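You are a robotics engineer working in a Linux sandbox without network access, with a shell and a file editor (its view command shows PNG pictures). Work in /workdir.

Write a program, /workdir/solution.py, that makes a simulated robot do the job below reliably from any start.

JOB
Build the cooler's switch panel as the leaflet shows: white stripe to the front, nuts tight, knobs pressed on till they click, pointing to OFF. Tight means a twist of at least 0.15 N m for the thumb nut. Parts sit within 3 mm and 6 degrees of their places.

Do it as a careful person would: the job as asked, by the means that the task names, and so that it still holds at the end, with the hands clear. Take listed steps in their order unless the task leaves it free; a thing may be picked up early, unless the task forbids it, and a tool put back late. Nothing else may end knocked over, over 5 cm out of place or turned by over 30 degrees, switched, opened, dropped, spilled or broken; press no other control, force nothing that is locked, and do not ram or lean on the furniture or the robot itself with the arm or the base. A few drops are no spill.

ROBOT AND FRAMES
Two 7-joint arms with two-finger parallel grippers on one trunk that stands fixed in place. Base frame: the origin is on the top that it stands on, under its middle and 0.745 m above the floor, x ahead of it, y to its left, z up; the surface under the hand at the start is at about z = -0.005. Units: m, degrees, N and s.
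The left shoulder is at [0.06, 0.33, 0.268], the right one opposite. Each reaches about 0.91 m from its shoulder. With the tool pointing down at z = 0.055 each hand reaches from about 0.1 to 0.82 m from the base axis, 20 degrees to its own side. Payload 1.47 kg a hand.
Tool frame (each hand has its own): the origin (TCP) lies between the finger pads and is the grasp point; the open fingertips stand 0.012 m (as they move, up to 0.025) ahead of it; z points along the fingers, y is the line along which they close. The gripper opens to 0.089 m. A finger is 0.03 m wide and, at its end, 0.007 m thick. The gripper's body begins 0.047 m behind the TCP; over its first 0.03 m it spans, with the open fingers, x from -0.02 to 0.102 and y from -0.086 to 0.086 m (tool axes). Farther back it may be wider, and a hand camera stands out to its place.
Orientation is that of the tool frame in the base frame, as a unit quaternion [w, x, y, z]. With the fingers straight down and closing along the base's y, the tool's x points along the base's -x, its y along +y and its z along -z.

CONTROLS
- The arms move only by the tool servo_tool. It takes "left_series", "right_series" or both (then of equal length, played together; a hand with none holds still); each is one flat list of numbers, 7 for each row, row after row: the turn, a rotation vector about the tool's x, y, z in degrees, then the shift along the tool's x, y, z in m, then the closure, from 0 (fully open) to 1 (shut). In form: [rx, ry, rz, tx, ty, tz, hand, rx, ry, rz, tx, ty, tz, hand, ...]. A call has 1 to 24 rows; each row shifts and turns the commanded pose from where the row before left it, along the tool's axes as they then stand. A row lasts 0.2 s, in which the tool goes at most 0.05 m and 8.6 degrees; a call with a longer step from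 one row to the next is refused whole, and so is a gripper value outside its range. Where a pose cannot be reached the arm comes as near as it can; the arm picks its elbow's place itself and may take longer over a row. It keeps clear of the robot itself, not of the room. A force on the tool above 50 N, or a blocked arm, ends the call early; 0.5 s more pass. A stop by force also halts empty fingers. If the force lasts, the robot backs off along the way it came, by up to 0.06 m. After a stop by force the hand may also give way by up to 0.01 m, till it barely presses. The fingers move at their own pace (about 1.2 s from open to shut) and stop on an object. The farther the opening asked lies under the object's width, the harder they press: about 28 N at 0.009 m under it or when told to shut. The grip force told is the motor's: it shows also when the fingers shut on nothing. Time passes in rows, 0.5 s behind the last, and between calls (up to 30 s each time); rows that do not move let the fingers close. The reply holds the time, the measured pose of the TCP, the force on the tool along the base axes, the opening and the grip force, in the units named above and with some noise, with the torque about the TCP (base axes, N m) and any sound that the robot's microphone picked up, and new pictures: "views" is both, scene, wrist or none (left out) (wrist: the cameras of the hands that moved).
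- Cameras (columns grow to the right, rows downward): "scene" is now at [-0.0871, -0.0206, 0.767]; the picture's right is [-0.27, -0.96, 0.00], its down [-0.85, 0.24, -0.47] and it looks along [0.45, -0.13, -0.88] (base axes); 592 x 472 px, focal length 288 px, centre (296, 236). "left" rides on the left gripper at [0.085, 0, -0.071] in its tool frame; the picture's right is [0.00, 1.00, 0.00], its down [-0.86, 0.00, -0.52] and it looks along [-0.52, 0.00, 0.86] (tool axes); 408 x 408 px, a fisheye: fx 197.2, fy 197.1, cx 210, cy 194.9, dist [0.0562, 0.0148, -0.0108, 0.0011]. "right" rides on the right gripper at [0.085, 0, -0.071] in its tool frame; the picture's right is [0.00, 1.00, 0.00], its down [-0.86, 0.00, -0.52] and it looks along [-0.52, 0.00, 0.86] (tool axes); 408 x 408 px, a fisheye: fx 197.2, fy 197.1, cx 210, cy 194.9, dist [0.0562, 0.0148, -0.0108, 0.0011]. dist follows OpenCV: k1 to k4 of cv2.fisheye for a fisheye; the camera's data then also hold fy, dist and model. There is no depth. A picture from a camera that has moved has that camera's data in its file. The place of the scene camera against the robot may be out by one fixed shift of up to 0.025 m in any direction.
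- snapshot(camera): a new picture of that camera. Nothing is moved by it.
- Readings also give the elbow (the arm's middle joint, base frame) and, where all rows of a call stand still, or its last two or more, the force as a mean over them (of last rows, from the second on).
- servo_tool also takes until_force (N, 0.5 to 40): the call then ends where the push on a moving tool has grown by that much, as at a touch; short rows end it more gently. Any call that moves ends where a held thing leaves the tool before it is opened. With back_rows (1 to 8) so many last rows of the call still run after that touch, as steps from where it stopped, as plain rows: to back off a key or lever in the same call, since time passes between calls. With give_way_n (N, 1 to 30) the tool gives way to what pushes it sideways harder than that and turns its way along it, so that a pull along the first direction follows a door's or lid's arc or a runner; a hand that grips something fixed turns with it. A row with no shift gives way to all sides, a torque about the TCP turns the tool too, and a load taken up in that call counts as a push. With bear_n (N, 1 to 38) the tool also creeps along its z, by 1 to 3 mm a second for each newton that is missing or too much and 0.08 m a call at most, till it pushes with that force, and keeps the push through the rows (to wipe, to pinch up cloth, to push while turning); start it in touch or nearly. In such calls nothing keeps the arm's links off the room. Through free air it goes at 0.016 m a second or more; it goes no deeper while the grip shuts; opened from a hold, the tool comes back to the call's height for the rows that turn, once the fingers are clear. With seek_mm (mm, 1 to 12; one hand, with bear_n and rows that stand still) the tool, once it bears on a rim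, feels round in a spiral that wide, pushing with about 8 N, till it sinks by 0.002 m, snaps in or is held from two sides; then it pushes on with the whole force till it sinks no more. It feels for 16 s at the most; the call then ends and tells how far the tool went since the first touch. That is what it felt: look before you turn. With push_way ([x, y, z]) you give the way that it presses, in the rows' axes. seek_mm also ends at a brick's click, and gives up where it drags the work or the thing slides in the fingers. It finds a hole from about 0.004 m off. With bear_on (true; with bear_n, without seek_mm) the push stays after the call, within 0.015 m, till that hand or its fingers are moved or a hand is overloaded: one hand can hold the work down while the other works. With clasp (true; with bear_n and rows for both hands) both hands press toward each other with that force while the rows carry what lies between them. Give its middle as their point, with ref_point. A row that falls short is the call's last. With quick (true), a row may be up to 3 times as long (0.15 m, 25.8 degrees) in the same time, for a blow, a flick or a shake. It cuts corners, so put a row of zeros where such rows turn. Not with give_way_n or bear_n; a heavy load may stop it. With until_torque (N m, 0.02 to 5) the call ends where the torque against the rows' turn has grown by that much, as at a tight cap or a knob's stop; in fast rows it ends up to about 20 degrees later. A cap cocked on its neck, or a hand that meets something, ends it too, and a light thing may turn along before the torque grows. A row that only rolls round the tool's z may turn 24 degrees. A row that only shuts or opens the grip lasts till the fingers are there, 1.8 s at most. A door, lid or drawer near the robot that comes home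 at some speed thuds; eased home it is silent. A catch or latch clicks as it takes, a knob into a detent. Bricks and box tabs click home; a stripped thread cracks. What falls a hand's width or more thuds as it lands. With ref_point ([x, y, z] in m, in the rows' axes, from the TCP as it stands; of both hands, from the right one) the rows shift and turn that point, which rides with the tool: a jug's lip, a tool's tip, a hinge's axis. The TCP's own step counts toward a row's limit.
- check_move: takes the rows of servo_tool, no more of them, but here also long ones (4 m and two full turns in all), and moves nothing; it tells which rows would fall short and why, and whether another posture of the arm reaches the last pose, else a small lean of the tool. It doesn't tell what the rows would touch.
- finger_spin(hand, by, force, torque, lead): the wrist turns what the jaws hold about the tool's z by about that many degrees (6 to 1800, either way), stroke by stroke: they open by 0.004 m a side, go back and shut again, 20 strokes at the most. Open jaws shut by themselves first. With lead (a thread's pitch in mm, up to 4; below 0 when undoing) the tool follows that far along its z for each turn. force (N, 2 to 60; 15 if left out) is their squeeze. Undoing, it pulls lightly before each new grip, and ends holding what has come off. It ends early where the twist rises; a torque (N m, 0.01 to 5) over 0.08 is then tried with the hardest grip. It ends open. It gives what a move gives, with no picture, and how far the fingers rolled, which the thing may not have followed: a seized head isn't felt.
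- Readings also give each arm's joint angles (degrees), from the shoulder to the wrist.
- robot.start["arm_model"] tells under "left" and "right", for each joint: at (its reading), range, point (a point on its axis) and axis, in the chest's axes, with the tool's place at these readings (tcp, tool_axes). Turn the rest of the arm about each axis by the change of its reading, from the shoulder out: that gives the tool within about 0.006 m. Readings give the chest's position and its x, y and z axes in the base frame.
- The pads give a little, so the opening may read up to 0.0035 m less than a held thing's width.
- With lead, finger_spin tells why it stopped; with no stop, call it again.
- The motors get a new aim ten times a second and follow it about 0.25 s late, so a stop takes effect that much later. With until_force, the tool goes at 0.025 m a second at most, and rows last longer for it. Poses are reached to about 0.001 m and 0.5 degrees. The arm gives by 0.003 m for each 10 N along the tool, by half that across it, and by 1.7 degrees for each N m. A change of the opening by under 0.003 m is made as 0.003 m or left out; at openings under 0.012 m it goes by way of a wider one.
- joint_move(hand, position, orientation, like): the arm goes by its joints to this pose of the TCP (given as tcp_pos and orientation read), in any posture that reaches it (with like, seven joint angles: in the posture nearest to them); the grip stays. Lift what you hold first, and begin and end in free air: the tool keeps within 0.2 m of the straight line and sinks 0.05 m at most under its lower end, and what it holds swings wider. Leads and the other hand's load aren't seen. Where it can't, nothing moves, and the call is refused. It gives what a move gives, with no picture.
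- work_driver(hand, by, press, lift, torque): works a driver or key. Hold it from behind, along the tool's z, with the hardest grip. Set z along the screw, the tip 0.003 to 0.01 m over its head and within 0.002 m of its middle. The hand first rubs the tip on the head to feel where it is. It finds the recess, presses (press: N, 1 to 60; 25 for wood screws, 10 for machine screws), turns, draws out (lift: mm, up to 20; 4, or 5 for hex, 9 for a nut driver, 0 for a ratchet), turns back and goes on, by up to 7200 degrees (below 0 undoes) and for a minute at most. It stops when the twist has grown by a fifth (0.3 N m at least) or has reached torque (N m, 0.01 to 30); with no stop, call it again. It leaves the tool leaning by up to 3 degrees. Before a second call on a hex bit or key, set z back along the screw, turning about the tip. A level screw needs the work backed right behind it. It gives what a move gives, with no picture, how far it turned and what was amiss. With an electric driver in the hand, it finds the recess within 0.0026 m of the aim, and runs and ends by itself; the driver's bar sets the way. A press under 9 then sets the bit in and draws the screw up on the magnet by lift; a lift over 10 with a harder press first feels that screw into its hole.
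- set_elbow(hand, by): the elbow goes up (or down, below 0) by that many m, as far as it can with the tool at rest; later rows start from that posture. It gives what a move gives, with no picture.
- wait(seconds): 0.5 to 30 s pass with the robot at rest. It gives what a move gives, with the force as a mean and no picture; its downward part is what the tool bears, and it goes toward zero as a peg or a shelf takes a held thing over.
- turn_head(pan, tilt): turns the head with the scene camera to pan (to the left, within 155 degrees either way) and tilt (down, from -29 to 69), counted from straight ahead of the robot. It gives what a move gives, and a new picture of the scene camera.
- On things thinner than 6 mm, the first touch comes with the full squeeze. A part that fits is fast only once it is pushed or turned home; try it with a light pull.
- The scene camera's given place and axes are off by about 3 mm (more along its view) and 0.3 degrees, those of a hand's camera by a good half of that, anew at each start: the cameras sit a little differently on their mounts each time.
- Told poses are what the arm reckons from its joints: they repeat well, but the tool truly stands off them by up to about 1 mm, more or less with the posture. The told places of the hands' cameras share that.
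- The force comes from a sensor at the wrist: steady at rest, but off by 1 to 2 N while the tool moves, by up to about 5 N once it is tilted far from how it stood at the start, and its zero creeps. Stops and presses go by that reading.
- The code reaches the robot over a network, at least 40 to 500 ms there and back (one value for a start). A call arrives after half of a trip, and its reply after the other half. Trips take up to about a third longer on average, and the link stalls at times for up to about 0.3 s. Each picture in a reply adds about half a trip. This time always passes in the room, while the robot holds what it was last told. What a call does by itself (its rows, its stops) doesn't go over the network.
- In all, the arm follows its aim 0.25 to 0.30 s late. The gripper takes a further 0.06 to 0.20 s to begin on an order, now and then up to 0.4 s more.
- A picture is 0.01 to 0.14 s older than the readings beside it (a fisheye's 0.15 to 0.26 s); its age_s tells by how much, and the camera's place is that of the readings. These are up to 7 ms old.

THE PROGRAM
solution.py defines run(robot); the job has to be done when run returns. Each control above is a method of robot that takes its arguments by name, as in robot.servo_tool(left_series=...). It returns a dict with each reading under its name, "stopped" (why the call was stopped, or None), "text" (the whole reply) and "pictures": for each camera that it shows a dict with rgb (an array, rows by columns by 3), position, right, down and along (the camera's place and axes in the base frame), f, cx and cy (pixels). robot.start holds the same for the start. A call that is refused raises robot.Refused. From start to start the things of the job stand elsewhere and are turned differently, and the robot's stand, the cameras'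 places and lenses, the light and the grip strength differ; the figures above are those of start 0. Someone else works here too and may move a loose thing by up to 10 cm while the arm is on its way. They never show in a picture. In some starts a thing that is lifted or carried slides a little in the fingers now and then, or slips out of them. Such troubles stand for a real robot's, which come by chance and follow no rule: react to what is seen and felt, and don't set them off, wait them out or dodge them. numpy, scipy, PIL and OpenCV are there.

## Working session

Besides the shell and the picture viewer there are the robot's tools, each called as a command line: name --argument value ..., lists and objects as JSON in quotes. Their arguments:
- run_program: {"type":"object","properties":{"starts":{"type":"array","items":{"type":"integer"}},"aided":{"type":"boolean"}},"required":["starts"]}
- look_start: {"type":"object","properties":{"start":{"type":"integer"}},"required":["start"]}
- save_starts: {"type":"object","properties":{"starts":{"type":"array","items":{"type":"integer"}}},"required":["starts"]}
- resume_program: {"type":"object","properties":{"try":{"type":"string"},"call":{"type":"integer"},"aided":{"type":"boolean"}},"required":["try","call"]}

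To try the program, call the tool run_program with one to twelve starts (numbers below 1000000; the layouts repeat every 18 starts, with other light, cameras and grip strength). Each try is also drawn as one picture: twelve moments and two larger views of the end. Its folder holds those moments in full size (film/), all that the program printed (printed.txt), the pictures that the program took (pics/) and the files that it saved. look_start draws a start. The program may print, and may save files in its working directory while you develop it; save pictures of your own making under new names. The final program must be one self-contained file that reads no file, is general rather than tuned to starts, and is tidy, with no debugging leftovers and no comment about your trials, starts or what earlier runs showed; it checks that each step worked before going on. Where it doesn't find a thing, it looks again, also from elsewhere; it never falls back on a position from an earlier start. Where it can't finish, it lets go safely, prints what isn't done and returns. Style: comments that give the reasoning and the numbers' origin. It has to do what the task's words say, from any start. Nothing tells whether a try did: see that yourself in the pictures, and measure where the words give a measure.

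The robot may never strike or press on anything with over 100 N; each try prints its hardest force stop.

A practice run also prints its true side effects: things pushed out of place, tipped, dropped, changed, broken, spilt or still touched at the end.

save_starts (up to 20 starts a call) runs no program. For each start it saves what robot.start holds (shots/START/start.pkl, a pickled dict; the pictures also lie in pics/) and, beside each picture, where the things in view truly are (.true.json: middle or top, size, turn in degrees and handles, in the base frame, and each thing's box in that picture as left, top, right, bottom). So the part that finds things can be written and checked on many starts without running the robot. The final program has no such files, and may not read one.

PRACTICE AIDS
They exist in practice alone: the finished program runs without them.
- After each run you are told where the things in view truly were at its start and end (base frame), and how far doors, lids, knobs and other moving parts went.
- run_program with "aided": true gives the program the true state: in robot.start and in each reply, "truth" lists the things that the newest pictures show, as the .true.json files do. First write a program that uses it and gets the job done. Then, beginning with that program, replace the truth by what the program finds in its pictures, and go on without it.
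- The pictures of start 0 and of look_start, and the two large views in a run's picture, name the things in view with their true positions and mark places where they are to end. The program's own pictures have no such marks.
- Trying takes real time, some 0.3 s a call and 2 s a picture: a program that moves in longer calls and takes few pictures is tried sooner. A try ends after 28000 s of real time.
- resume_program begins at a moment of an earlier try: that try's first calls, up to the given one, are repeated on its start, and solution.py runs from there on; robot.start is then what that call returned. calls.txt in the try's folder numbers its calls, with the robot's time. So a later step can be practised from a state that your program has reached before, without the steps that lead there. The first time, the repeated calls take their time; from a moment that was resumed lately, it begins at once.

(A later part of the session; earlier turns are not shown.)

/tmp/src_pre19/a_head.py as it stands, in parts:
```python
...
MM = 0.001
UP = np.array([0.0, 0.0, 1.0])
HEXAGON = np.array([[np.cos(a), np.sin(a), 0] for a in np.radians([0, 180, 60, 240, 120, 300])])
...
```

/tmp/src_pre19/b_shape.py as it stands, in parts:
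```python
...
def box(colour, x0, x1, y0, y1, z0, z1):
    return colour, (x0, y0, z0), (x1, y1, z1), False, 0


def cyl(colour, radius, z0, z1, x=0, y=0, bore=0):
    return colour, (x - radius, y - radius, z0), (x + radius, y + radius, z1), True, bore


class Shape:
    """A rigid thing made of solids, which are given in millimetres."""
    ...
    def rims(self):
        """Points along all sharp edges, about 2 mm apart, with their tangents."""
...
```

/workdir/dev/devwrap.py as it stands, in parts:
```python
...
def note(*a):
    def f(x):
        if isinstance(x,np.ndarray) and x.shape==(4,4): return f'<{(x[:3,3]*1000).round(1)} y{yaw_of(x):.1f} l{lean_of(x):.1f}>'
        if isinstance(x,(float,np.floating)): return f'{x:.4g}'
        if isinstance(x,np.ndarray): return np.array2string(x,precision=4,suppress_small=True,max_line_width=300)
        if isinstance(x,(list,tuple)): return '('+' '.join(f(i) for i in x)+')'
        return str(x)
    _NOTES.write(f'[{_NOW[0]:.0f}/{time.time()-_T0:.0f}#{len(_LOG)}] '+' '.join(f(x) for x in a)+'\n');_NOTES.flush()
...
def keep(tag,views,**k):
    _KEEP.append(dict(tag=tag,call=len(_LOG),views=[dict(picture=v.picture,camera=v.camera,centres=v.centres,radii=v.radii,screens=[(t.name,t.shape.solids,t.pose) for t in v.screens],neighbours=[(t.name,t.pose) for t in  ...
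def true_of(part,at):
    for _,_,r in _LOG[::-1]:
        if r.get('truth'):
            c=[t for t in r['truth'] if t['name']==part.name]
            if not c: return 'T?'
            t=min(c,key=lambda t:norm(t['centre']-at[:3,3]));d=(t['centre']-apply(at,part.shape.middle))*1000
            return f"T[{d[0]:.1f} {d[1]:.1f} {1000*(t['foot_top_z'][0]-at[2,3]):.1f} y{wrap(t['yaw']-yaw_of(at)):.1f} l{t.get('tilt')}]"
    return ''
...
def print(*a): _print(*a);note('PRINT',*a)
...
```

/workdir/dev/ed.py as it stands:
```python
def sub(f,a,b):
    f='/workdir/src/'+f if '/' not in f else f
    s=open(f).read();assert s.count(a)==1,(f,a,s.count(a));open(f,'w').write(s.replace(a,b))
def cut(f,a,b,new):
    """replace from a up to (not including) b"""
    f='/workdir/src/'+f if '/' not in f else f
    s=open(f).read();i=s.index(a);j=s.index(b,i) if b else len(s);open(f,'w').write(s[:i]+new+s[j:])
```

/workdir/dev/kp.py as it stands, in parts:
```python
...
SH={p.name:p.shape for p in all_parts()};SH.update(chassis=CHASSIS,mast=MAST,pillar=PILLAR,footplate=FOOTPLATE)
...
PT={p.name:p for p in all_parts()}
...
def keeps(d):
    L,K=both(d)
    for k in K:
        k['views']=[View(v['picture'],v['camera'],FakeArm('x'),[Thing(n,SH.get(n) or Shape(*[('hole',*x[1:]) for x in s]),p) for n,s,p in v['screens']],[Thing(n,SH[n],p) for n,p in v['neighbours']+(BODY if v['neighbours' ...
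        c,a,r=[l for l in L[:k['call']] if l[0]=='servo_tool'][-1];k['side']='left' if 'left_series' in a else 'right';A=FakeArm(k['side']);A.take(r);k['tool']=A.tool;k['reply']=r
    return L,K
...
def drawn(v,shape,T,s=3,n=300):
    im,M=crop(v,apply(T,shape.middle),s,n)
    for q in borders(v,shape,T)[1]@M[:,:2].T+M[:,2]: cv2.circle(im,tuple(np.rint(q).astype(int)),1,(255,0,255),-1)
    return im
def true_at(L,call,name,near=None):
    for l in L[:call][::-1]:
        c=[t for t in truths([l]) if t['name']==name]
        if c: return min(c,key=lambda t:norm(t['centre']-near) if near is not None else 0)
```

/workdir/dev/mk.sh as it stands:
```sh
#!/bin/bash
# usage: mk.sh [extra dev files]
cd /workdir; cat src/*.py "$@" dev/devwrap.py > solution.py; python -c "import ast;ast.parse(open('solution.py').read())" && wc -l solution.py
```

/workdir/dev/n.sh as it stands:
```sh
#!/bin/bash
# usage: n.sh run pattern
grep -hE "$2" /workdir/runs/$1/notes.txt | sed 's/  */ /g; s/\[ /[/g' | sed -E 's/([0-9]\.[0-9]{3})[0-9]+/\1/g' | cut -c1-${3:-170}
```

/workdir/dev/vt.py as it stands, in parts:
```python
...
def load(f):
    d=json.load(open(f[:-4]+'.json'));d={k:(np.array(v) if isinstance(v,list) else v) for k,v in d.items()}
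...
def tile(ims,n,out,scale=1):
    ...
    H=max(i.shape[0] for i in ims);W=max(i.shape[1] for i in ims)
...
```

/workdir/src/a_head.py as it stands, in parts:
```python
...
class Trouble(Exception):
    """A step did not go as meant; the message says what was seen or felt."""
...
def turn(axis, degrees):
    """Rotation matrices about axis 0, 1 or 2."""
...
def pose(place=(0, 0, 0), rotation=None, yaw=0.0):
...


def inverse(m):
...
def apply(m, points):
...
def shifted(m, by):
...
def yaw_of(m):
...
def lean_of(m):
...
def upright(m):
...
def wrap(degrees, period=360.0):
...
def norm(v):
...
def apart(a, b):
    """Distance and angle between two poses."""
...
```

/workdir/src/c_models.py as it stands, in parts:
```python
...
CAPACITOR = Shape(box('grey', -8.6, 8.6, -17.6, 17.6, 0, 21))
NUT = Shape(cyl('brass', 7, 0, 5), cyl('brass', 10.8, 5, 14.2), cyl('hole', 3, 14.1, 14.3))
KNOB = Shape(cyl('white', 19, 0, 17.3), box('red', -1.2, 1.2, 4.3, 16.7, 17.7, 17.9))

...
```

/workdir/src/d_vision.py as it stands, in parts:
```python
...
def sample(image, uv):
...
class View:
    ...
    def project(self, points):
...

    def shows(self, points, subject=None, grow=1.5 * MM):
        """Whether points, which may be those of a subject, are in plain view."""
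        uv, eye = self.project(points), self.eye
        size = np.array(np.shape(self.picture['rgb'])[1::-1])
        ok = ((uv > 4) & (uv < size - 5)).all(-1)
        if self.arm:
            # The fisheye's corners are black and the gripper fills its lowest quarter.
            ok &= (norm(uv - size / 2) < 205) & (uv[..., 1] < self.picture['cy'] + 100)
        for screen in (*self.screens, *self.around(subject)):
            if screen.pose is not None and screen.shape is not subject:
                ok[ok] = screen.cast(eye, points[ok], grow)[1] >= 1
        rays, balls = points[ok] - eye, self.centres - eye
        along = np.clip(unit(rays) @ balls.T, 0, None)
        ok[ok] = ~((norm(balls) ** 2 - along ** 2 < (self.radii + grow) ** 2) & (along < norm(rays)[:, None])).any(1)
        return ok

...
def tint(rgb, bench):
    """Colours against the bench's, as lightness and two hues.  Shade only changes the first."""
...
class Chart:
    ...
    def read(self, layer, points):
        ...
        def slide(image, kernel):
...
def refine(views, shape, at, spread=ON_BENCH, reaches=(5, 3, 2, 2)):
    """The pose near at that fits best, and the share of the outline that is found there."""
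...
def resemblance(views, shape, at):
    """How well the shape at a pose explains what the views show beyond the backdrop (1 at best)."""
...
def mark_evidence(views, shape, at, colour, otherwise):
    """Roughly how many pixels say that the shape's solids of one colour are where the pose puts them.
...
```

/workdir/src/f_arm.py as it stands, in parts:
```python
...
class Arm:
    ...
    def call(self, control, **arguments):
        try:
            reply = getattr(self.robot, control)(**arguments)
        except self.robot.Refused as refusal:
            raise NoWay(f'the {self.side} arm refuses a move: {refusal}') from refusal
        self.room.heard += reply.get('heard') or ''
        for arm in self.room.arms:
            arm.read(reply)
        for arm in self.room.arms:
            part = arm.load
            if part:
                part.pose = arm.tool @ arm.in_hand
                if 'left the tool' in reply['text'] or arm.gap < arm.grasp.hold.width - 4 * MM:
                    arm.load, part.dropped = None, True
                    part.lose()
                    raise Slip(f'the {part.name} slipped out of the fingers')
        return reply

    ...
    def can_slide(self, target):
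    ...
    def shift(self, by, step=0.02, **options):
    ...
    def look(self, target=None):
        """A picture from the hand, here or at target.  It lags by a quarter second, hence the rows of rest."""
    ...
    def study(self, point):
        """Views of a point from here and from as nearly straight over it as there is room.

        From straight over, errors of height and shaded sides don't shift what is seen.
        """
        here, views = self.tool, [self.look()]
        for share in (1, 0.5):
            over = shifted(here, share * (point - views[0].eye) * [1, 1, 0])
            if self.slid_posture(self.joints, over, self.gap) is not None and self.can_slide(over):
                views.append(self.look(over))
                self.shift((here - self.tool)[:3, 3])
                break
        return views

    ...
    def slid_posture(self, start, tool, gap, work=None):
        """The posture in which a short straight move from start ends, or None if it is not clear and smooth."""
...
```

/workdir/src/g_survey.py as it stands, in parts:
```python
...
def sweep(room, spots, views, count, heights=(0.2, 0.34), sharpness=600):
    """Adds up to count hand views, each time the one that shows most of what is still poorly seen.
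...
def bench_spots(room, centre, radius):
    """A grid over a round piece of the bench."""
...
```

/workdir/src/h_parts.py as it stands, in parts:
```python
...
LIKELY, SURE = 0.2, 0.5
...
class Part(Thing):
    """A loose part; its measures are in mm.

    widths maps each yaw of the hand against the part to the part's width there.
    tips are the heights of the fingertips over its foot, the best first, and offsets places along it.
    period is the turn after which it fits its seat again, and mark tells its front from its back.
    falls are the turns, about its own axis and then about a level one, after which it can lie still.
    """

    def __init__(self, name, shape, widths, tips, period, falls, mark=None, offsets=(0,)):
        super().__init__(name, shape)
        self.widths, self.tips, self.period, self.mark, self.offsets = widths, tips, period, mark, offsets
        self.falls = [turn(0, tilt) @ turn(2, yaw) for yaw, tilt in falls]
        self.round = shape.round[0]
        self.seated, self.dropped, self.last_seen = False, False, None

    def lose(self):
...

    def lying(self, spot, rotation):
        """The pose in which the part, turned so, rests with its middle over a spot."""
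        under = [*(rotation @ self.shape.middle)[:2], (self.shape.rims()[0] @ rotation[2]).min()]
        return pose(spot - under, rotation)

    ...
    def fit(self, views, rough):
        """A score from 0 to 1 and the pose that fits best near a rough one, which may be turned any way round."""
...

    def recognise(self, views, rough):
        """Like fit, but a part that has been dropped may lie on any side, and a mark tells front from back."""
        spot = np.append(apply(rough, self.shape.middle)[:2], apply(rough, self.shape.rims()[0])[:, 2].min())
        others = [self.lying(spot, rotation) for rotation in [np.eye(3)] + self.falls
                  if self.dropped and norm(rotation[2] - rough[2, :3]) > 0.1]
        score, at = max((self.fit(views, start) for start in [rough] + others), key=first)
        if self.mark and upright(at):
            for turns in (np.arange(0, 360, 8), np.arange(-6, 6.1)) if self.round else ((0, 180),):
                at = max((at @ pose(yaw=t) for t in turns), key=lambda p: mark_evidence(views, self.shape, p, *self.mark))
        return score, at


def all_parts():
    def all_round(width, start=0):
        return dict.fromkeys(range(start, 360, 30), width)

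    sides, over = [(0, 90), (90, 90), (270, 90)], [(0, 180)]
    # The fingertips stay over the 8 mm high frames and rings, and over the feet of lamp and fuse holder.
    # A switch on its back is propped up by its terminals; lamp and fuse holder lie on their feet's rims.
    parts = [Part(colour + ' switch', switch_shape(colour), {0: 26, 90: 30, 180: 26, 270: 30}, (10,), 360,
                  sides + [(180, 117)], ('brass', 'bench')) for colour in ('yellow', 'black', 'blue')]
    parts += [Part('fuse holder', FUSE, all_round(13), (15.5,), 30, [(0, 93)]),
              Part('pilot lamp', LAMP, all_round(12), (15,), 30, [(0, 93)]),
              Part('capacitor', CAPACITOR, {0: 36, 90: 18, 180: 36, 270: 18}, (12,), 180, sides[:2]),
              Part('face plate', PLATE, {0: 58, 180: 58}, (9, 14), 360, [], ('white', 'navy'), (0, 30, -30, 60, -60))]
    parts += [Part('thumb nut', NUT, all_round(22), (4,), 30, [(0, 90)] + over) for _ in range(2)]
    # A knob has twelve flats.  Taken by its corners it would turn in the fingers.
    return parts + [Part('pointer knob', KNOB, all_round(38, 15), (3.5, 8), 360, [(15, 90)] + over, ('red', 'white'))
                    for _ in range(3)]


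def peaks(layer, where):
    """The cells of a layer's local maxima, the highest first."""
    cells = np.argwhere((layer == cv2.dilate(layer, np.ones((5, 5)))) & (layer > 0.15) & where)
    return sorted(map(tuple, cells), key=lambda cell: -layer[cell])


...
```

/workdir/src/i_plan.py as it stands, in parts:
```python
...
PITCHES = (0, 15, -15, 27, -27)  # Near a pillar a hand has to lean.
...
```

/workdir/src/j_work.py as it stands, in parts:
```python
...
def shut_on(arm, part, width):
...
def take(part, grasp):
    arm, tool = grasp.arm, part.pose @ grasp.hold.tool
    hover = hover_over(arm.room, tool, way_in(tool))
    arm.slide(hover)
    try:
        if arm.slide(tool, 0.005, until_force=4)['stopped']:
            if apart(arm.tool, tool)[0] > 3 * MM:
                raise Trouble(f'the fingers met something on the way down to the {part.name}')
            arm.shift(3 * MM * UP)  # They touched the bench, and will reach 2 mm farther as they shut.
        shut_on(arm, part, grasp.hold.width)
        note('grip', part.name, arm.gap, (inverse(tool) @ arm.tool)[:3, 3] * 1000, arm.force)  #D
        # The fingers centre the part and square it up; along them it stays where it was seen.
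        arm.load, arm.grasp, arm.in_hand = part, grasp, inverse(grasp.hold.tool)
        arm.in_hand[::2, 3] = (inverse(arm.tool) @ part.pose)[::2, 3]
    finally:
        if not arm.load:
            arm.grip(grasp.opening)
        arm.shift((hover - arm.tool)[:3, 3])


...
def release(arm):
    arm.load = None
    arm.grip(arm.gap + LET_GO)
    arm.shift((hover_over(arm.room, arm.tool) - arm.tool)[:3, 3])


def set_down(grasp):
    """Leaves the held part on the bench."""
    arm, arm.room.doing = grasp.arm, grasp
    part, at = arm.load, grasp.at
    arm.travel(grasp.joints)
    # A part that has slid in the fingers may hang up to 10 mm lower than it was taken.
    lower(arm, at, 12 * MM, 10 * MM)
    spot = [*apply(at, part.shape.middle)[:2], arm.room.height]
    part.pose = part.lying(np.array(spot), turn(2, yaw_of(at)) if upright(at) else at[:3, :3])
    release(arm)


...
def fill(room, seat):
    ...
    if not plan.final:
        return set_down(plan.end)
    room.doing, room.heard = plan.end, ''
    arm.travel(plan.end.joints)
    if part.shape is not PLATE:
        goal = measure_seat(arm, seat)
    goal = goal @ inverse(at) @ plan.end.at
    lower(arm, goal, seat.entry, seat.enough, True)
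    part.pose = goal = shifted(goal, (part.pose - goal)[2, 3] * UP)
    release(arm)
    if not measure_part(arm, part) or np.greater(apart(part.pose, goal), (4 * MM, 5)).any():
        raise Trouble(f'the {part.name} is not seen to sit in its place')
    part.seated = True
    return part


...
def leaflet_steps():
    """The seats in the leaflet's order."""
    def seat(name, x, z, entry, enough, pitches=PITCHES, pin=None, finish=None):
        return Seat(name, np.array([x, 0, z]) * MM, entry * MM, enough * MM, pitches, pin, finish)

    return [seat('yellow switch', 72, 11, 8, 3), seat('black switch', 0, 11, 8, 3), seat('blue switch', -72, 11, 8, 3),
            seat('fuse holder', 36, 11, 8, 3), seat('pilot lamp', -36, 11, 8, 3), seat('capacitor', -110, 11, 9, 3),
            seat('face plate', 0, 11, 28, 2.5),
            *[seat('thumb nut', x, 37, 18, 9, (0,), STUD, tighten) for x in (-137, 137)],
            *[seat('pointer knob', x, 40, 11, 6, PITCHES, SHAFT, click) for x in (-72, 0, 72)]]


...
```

```bash
cd /workdir/dev && cat > t46.py <<'E'
from kp import *
import collections,sys
S=collections.defaultdict(list);N=collections.defaultdict(list)
ST=leaflet_steps()
for d in sorted(glob.glob('/workdir/runs/'+sys.argv[1])):
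    L,K=keeps(d.split('/')[-1]);prev=None
    for k in K:
        if k['tag']!='measure': continue
        V=k['views'];ch=V[0].neighbours[0].pose;rel=inverse(ch)@k['prior']
        if abs(rel[1,3])>0.02 or abs(rel[0,3])>0.15: continue
        p=PT[k['part']];z=[s.place[2] for s in ST if s.name==p.name][0];pr=shifted(k['prior'],max(z-rel[2,3],0)*UP)
        def sc(V):
            at=refine(V,p.shape,pr,(0.001,0.001,0,0,0,0),(2,1.5))[0];return resemblance(V,p.shape,at),resemblance(V,p.shape,pr),apart(at,pr)[0]*1000
        S[p.name].append(sc(V))
        if prev and (prev[0]!=p.name): N[p.name].append(sc(prev[1]))
        prev=p.name,V
for n,s in S.items():
    s=np.array(s);print(n,len(s),'min',s.min(0).round(2),'max',s.max(0).round(2),'absent',np.array(N[n]or[[0]*3]).max(0).round(2))
print(np.round(S['capacitor'],2).T,np.round(N['capacitor'],2).T)
E
python t46.py '019*'
```

```text
yellow switch 11 min [0.78 0.78 0.13] max [0.87 0.87 1.53] absent [0 0 0]
black switch 11 min [0.78 0.72 0.38] max [0.9  0.89 1.84] absent [0.15 0.16 1.  ]
blue switch 11 min [0.79 0.78 0.35] max [0.89 0.89 0.99] absent [0.16 0.16 1.35]
fuse holder 10 min [0.73 0.76 0.26] max [0.92 0.92 1.63] absent [0.33 0.33 0.81]
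pilot lamp 8 min [0.82 0.82 0.53] max [0.9  0.89 1.71] absent [0.35 0.35 0.94]
capacitor 8 min [0.21 0.21 0.91] max [0.57 0.58 1.28] absent [0.22 0.22 1.5 ]
face plate 5 min [0.74 0.74 0.69] max [0.81 0.79 1.14] absent [0.14 0.13 1.27]
thumb nut 20 min [0.59 0.6  0.07] max [0.85 0.85 1.26] absent [0.11 0.09 0.66]
pointer knob 45 min [0.74 0.68 0.08] max [0.87 0.86 2.9 ] absent [0.5  0.47 2.05]
[[0.53 0.21 0.29 0.37 0.5  0.57 0.53 0.4 ]
 [0.53 0.21 0.31 0.4  0.5  0.58 0.54 0.42]
 [0.91 1.1  0.92 1.27 1.04 1.28 0.97 1.2 ]] [[ 0.22  0.11  0.1   0.01 -0.02]
 [ 0.22  0.05  0.04  0.01 -0.01]
 [ 0.91  1.5   0.94  0.95  0.38]]
```

```bash
cd /workdir/dev && cat > t47.py <<'E'
from kp import *
ims=[]
for d in sorted(glob.glob('/workdir/runs/019*')):
    L,K=keeps(d.split('/')[-1]);prev=None
    for k in K:
        if k['tag']!='measure': continue
        V=k['views'];ch=V[0].neighbours[0].pose;rel=inverse(ch)@k['prior']
        if abs(rel[1,3])>0.02 or abs(rel[0,3])>0.15: continue
        if k['part']=='capacitor':
            pr=shifted(k['prior'],max(0.011-rel[2,3],0)*UP);r=resemblance(V,CAPACITOR,pr)
            ims.append((r,[drawn(v,CAPACITOR,pr,3,240) for v in (V[0],V[-1],prev[-1])]))
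        prev=V
ims.sort(key=first);tile(sum([ims[i][1] for i in (0,1,2,-1)],[]),6,'/tmp/a.png')
E
python t47.py
```

```text
(no output)
```

View /tmp/a.png

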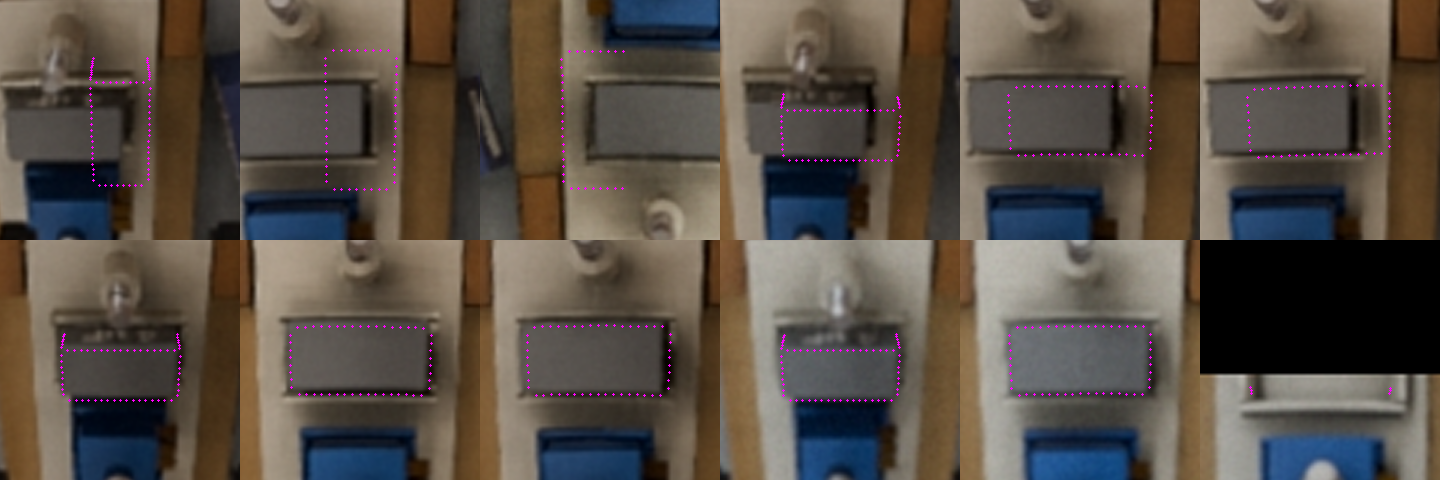

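```bash
cd /workdir/dev && ./n.sh 019_start45 'PLAN|measure|PRINT|found|grip|touch' 200 | awk -F'[#\\]]' '$2>624' | head -24; cat > t48.py <<'E'
from kp import *
L,K=keeps(sys.argv[1]);ims=[]
for k in [k for k in K if k['tag']=='measure' and k['call']>int(sys.argv[2])][:6]:
    ims+=[drawn(v,SH[k['part']],k['at'],2.5,220) for v in (k['views'][0],k['views'][-1])]
tile(ims,6,'/tmp/a.png')
E
python t48.py 019_start45 630
```

```text
[1058/1178#625] PRINT Trying again: the pointer knob slipped out of the fingers.
[1076/1192#635] found pointer knob 0.792 <[125.4 -239.3 6.5] y-173.4 l180.0>
[1076/1193#635] PLAN pointer knob left 206.6 False <[-3.1 3.1 -13.1] y135.0 l30.0> [19. 24. 56. 129. 15. 22. 108.] [69. 52. -28. 76. -3. 111. 151.]
[1085/1198#638] measure pointer knob 1 0.827 0.944 <[124.9 -240.1 6.5] y-173.4 l180.0> 0.907 0.002 T[0.1 0.1 -16.5 y69.4 l0]
[1093/1204#643] grip pointer knob 0.038 [0.385 -0.091 -0.120] [-0.3 -0.7 0.6]
[1110/1223#653] touch 3 [-0.544 0.374 -0.685] [-3.5 0.7 0.5] T[1.1 -1.9 -24.6 y177.9 l90]
[1113/1226#655] PLAN pointer knob right 166.4 False <[-8.5 8.5 15. ] y-45.0 l120.0> [85. 42. -26. 83. -5. 79. -48.] [76. 50. -29. 80. -9. 106. 146.]
[1128/1236#662] measure pointer knob 2 0.315 0.736 <[373.7 82.9 8. ] y28.2 l90.0> 16.45 174.2 T[0.0 1.0 -23.0 y-6.2 l90]
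[1128/1237#662] PLAN pointer knob left 154.5 False <[3.1 11.6 15. ] y-105.0 l120.0> [45. 29. 0. 97. -8. 83. -13.] [75. 66. -25. 50. -11. 117. 141.]
[1144/1248#669] measure pointer knob 2 0.212 0.686 <[381.1 71.6 8.2] y-144.0 l90.0> 13.55 172.2 T[2.2 -2.8 -23.2 y166.0 l90]
[1144/1250#669] PLAN pointer knob left 324 False <[2. 7.5 10.7] y36.3 l90.0> [52. -2. -13. 141. -1. 41. -15.] [48. 14. 2. 121. -1. 45. -64.]
[1155/1259#675] measure pointer knob 2 0.560 0.755 <[380.6 68.6 8.8] y-158.2 l90.0> 3.068 14.21 T[0.8 -0.9 -23.8 y-179.8 l90]
[1155/1259#675] PLAN pointer knob right 166.8 False <[3.1 11.6 15. ] y-105.0 l120.0> [92. 44. -36. 84. 1. 78. -52.] [80. 52. -35. 80. -6. 105. 143.]
[1170/1270#682] measure pointer knob 2 0.260 0.671 <[376.9 85.4 8.8] y6.1 l90.0> 17.18 164.3 T[0.1 -0.5 -23.8 y15.9 l90]
[1170/1270#682] PLAN pointer knob left 166.1 False <[3.1 11.6 15. ] y-105.0 l120.0> [51. 24. 0. 105. -16. 77. -25.] [82. 47. -35. 91. -9. 99. 143.]
[1175/1274#685] REFUSAL joint_move it found no way there; nothing moved
[1186/1282#691] measure pointer knob 2 0.203 0.703 <[379.2 70.1 8.5] y-165.6 l90.0> 15.47 171.7 T[1.0 -2.8 -23.5 y-172.4 l90]
[1186/1282#691] PLAN pointer knob right 163.9 False <[3.1 11.6 15. ] y-105.0 l120.0> [83. 45. -26. 77. -2. 84. -44.] [75. 54. -32. 75. -3. 110. 147.]
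[1200/1293#698] measure pointer knob 2 0.184 0.655 <[380.7 68.7 8.7] y-158.0 l90.0> 2.028 7.582 T[0.6 -1.0 -23.7 y180.0 l90]
[1210/1299#703] grip pointer knob 0.038 [1.648 -0.362 -0.078] [-0.1 -0.2 0. ]
[1224/1315#710] touch 3 [-0.304 -0.294 -2.116] [-0.3 -1.1 0.5] T[0.6 0.8 -0.5 y-124.8 l180]
[1227/1319#712] PLAN pointer knob right 45.4 True <[0. 0. 27.8] y165.0 l180.0> [42. 2. -1. 136. 0. 42. -123.] [57. -6. 4. 144. 1. 42. -9.]
[1244/1332#719] measure pointer knob 2 0.493 0.724 <[378.5 -45.8 7.6] y-0.3 l180.0> 19.14 180 T[-0.5 -0.2 -17.6 y-123.7 l180]
[1244/1332#719] PLAN pointer knob right 148.4 False <[3.1 -3.1 -13.1] y-45.0 l30.0> [39. 35. 5. 88. -3. 87. 0.] [75. 57. -34. 71. -2. 112. 146.]
```

View /tmp/a.png

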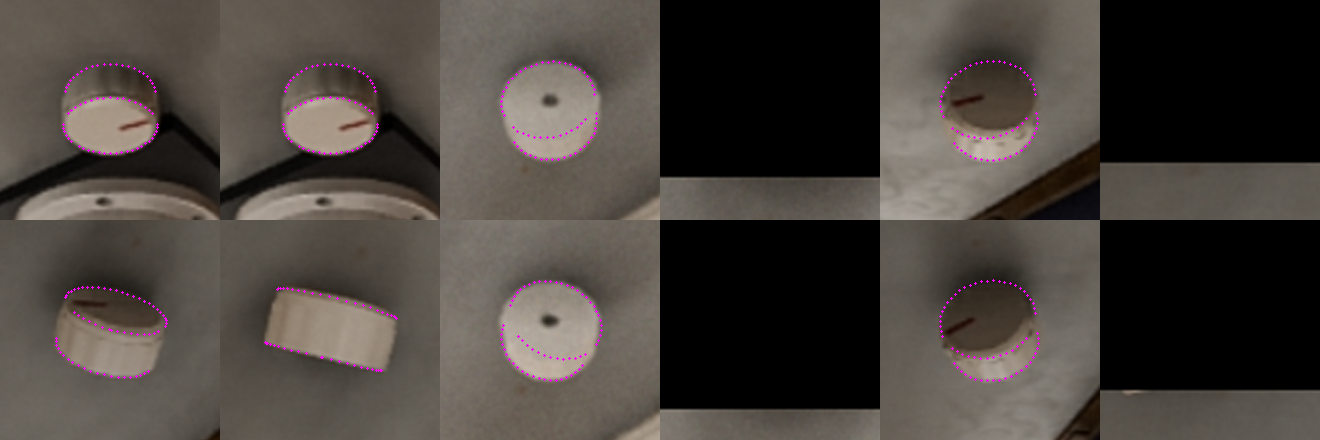

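```bash
cd /workdir/dev && cat > /tmp/e.py <<'E'
import sys;sys.path.insert(0,'/workdir/dev')
from ed import *
sub('c_models.py',"KNOB = Shape(cyl('white', 19, 0, 17.3), box(","KNOB = Shape(cyl('white', 19, 0, 17.3), cyl('hole', 3, -0.1, 0.1), box(")
cut('d_vision.py',"    def shows(self, points","        for screen in (*self.screens",'''    def frames(self, points):
        """Whether points fall within the picture."""
        uv, size = self.project(points), np.array(np.shape(self.picture['rgb'])[1::-1])
        ok = ((uv > 4) & (uv < size - 5)).all(-1)
        if self.arm:
            # The fisheye's corners are black and the gripper fills its lowest quarter.
            ok &= (norm(uv - size / 2) < 205) & (uv[..., 1] < self.picture['cy'] + 100)
        return ok

    def shows(self, points, subject=None, grow=1.5 * MM):
        """Whether points, which may be those of a subject, are in plain view."""
        ok, eye = self.frames(points), self.eye
''')
s=open('/workdir/src/d_vision.py').read()
open('/workdir/src/d_vision.py','w').write(s+'''

def pointer_error(views, at):
    """Degrees by which a knob's red bar is turned against a pose: the way in which its red pixels spread."""
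    grid, errors = np.mgrid[-6:6.1:0.25, 1:20.1:0.25, 17.8:18].reshape(3, -1).T * MM, []
    for view in views:
        if view.shows(apply(at, grid[::40]), KNOB, 0).all():
            rgb = sample(view.rgb, view.project(apply(at, grid))[None])[0]
            red = tint(rgb, np.maximum(np.median(rgb, 0), 1))[:, 1]
            # The bar is redder than the knob by about 0.7, grain by 0.05.
            if red.max() > 0.15:
                (xx, xy), (_, yy) = np.cov(grid[:, :2].T, aweights=np.clip(red - 0.4 * red.max(), 0, None))
                errors.append(np.degrees(np.arctan2(-2 * xy, yy - xx)) / 2)
    return np.mean(errors or [0])


''')
cut('f_arm.py',"        for share in (1, 0.5):","                views.append(self.look(over))",'''        for share in (1, 0.5, 0.25):
            by = share * (point - views[0].eye) * [1, 1, 0]
            over, in_view = shifted(here, by), views[0].frames(point - by + 0.02 * HEXAGON).all()
            if in_view and self.slid_posture(self.joints, over, self.gap) is not None and self.can_slide(over):
''')
cut('h_parts.py',"    def recognise(self","def all_parts",'''    def recognise(self, views, rough):
        """Like fit, but a part that has been dropped may lie on any side, and its marks tell which way round it is."""
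        spot = np.append(apply(rough, self.shape.middle)[:2], apply(rough, self.shape.rims()[0])[:, 2].min())
        others = [self.lying(spot, rotation) for rotation in [np.eye(3)] + self.falls
                  if self.dropped and norm(rotation[2] - rough[2, :3]) > 0.1]
        score, at = max((self.fit(views, start) for start in [rough] + others), key=first)
        return score, self.oriented(views, at)

    def oriented(self, views, at):
        """Of the poses with the same outline, the one whose marks the views bear out; unturned if they show none."""
        turns = [np.eye(3)]
        if self.shape is KNOB:
            # On its side it rests on one of its flats.
            turns = [turn(2, yaw) @ turn(0, over) for over in (0, 180) for yaw in range(0, 360, 8 if abs(at[2, 2]) > 0.5 else 30)]
        elif self.marks and upright(at):
            turns.append(turn(2, 180))
        pivot = self.shape.middle * UP
        poses = [at @ pose(pivot - rotation @ pivot, rotation) for rotation in turns]
        at = max(poses, key=lambda p: sum(mark_evidence(views, self.shape, p, *mark) for mark in self.marks))
        for _ in range(2 * (self.shape is KNOB and upright(at))):
            at = at @ pose(yaw=pointer_error(views, at))
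        return at


''')
sub('h_parts.py',"and mark tells its front from its back.","and marks tell its front from its back.")
sub('h_parts.py',"falls, mark=None, offsets","falls, marks=(), offsets")
sub('h_parts.py',"self.period, self.mark, self.offsets = widths, tips, period, mark, offsets","self.period, self.marks, self.offsets = widths, tips, period, marks, offsets")
sub('h_parts.py',"('brass', 'bench'))","[('brass', 'bench')])")
sub('h_parts.py',"[], ('white', 'navy'),","[], [('white', 'navy')],")
cut('h_parts.py',"    return parts + [Part('pointer knob'","def peaks",'''    return parts + [Part('pointer knob', KNOB, all_round(38, 15), (3.5, 8), 360, [(15, 90)], [('red', 'white'), ('hole', 'white')])
                    for _ in range(3)]


''')
cut('j_work.py',"        if arm.slide(tool, 0.005, until_force=4)['stopped']:\n            if apart","        shut_on(arm, part, grasp.hold.width)",'''        touched = arm.slide(tool, 0.005, until_force=4)['stopped']
        if apart(arm.tool, tool)[0] > 3 * MM:
            raise Trouble(f'the hand does not get down to the {part.name}')
        if touched:
            arm.shift(3 * MM * UP)  # The fingers are on the bench, and will reach 2 mm farther as they shut.
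''')
sub('j_work.py',"def set_down(grasp):",'''def check_seated(arm, part):
    """Looks whether a part has stayed where it was let go, and the right way round."""
    goal, views = part.pose, arm.study(part.middle)
    # A part that is there scores 0.6 or more, the grey capacitor half of that.
    needed = LIKELY if part.shape is CAPACITOR else 2 * LIKELY
    note('sits', part.name, resemblance(views, part.shape, goal), yaw_of(inverse(goal) @ part.oriented(views, goal)), true_of(part, goal))  #D
    keep('sits', part=part.name, views=views, at=goal, prior=goal)  #D
    if resemblance(views, part.shape, goal) < needed:
        views = sweep(arm.room, bench_spots(arm.room, part.middle, 0.05), [], 3, (0.14, 0.2), 1300)
        if resemblance(views, part.shape, goal) < needed:
            part.drop()
            raise Trouble(f'the {part.name} is not seen to sit in its place')
    part.pose = part.oriented(views, goal)
    if apart(part.pose, goal)[1] > 4.5:
        raise Trouble(f'the {part.name} is turned by {apart(part.pose, goal)[1]:.0f} degrees in its place')


def set_down(grasp):''')
cut('j_work.py',"    part.pose = goal = shifted(goal, (part.pose - goal)[2, 3] * UP)","    part.seated = True",'''    part.pose = shifted(goal, max((part.pose - goal)[2, 3], 0) * UP)
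    release(arm)
    check_seated(arm, part)
''')
sub('j_work.py',"x, 40, 11, 6, PITCHES","x, 40, 11, 3, PITCHES")
sub('h_parts.py',"    def lying(self",'''    def drop(self):
        self.dropped = True
        self.lose()

    def lying(self''')
sub('f_arm.py','''                    arm.load, part.dropped = None, True
                    part.lose()
''','''                    arm.load = None
                    part.drop()
''')
E
python /tmp/e.py; cat > t49.py <<'E'
from kp import *
L,K=keeps('019_start45');p=PT['pointer knob'];p.dropped=True
for k in [k for k in K if k['tag']=='measure' and k['call']>630][:9]:
    t0=time.time();s,at=p.recognise(k['views'],k['prior']);t=true_at(L,k['call'],p.name,at[:3,3]);print(k['call'],round(s,2),fmt(at),t['yaw'],t.get('tilt'),round(time.time()-t0,1))
D=pickle.load(open('/tmp/knobs.pkl','rb')) if False else None
E=[];Rm=[]
for d in sorted(glob.glob('/workdir/runs/019*')):
    L,K=keeps(d.split('/')[-1])
    for k in K:
        if k['part']=='pointer knob' and k['tag']=='measure' and upright(k['at']):
            t=true_at(L,k['call'],k['part'],k['at'][:3,3])
            if t and not t.get('tilt') and norm((t['T']-k['at'])[:2,3])<0.006: at=p.oriented(k['views'],k['at']);E.append((wrap(yaw_of(at)-t['yaw']),lean_of(at)))
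E=np.array(E);print(len(E),E.mean(0),E.std(0),abs(E).max(0))
E
python t49.py; grep -h "touch 3" ../runs/019*/notes.txt | tail -3
```

```text
638 0.74 [ 124.9  -240.09  -11.34] yaw -103.07 lean 0.00 -104.0 0 0.9
662 0.33 [374.54  82.55   7.56] yaw 25.37 lean 90.00 22.0 90 1.7
669 0.16 [370.74  85.64   8.02] yaw 36.26 lean 90.00 22.0 90 1.1
675 0.53 [373.83  85.31   8.17] yaw 21.88 lean 90.00 22.0 90 1.2
682 0.34 [373.79  84.32   8.84] yaw 25.74 lean 90.00 22.0 90 1.3
691 0.15 [373.83  85.54   8.84] yaw 21.08 lean 90.00 22.0 90 1.1
698 0.31 [374.22  84.34   8.52] yaw 22.77 lean 90.00 22.0 90 1.3
719 0.33 [379.07 -46.66   6.36] yaw -136.56 lean 180.00 -124.0 180 2.4
725 0.59 [377.25 -46.96   7.6 ] yaw 179.76 lean 180.00 -124.0 180 2.1
60 [0.0023 0.    ] [0.4607 0.    ] [1.4348 0.    ]
[183/224#107] touch 3 [-0.9418 -0.1228  0.0182] [0.1 0.2 0.5] T[0.4 -0.7 0.1 y0.2 l0]
[225/266#136] touch 3 [-0.025   0.1518 -0.9233] [ 0.  -0.2 -0.1] T[0.6 -0.2 1.3 y-176.7 l0]
[270/308#168] touch 3 [ 0.0157  0.0592 -0.9884] [0.1 0.2 0.4] T[-0.8 -0.2 2.2 y111.4 l0]
```

```bash
cd /workdir && dev/mk.sh
```

```text
1998 solution.py
```

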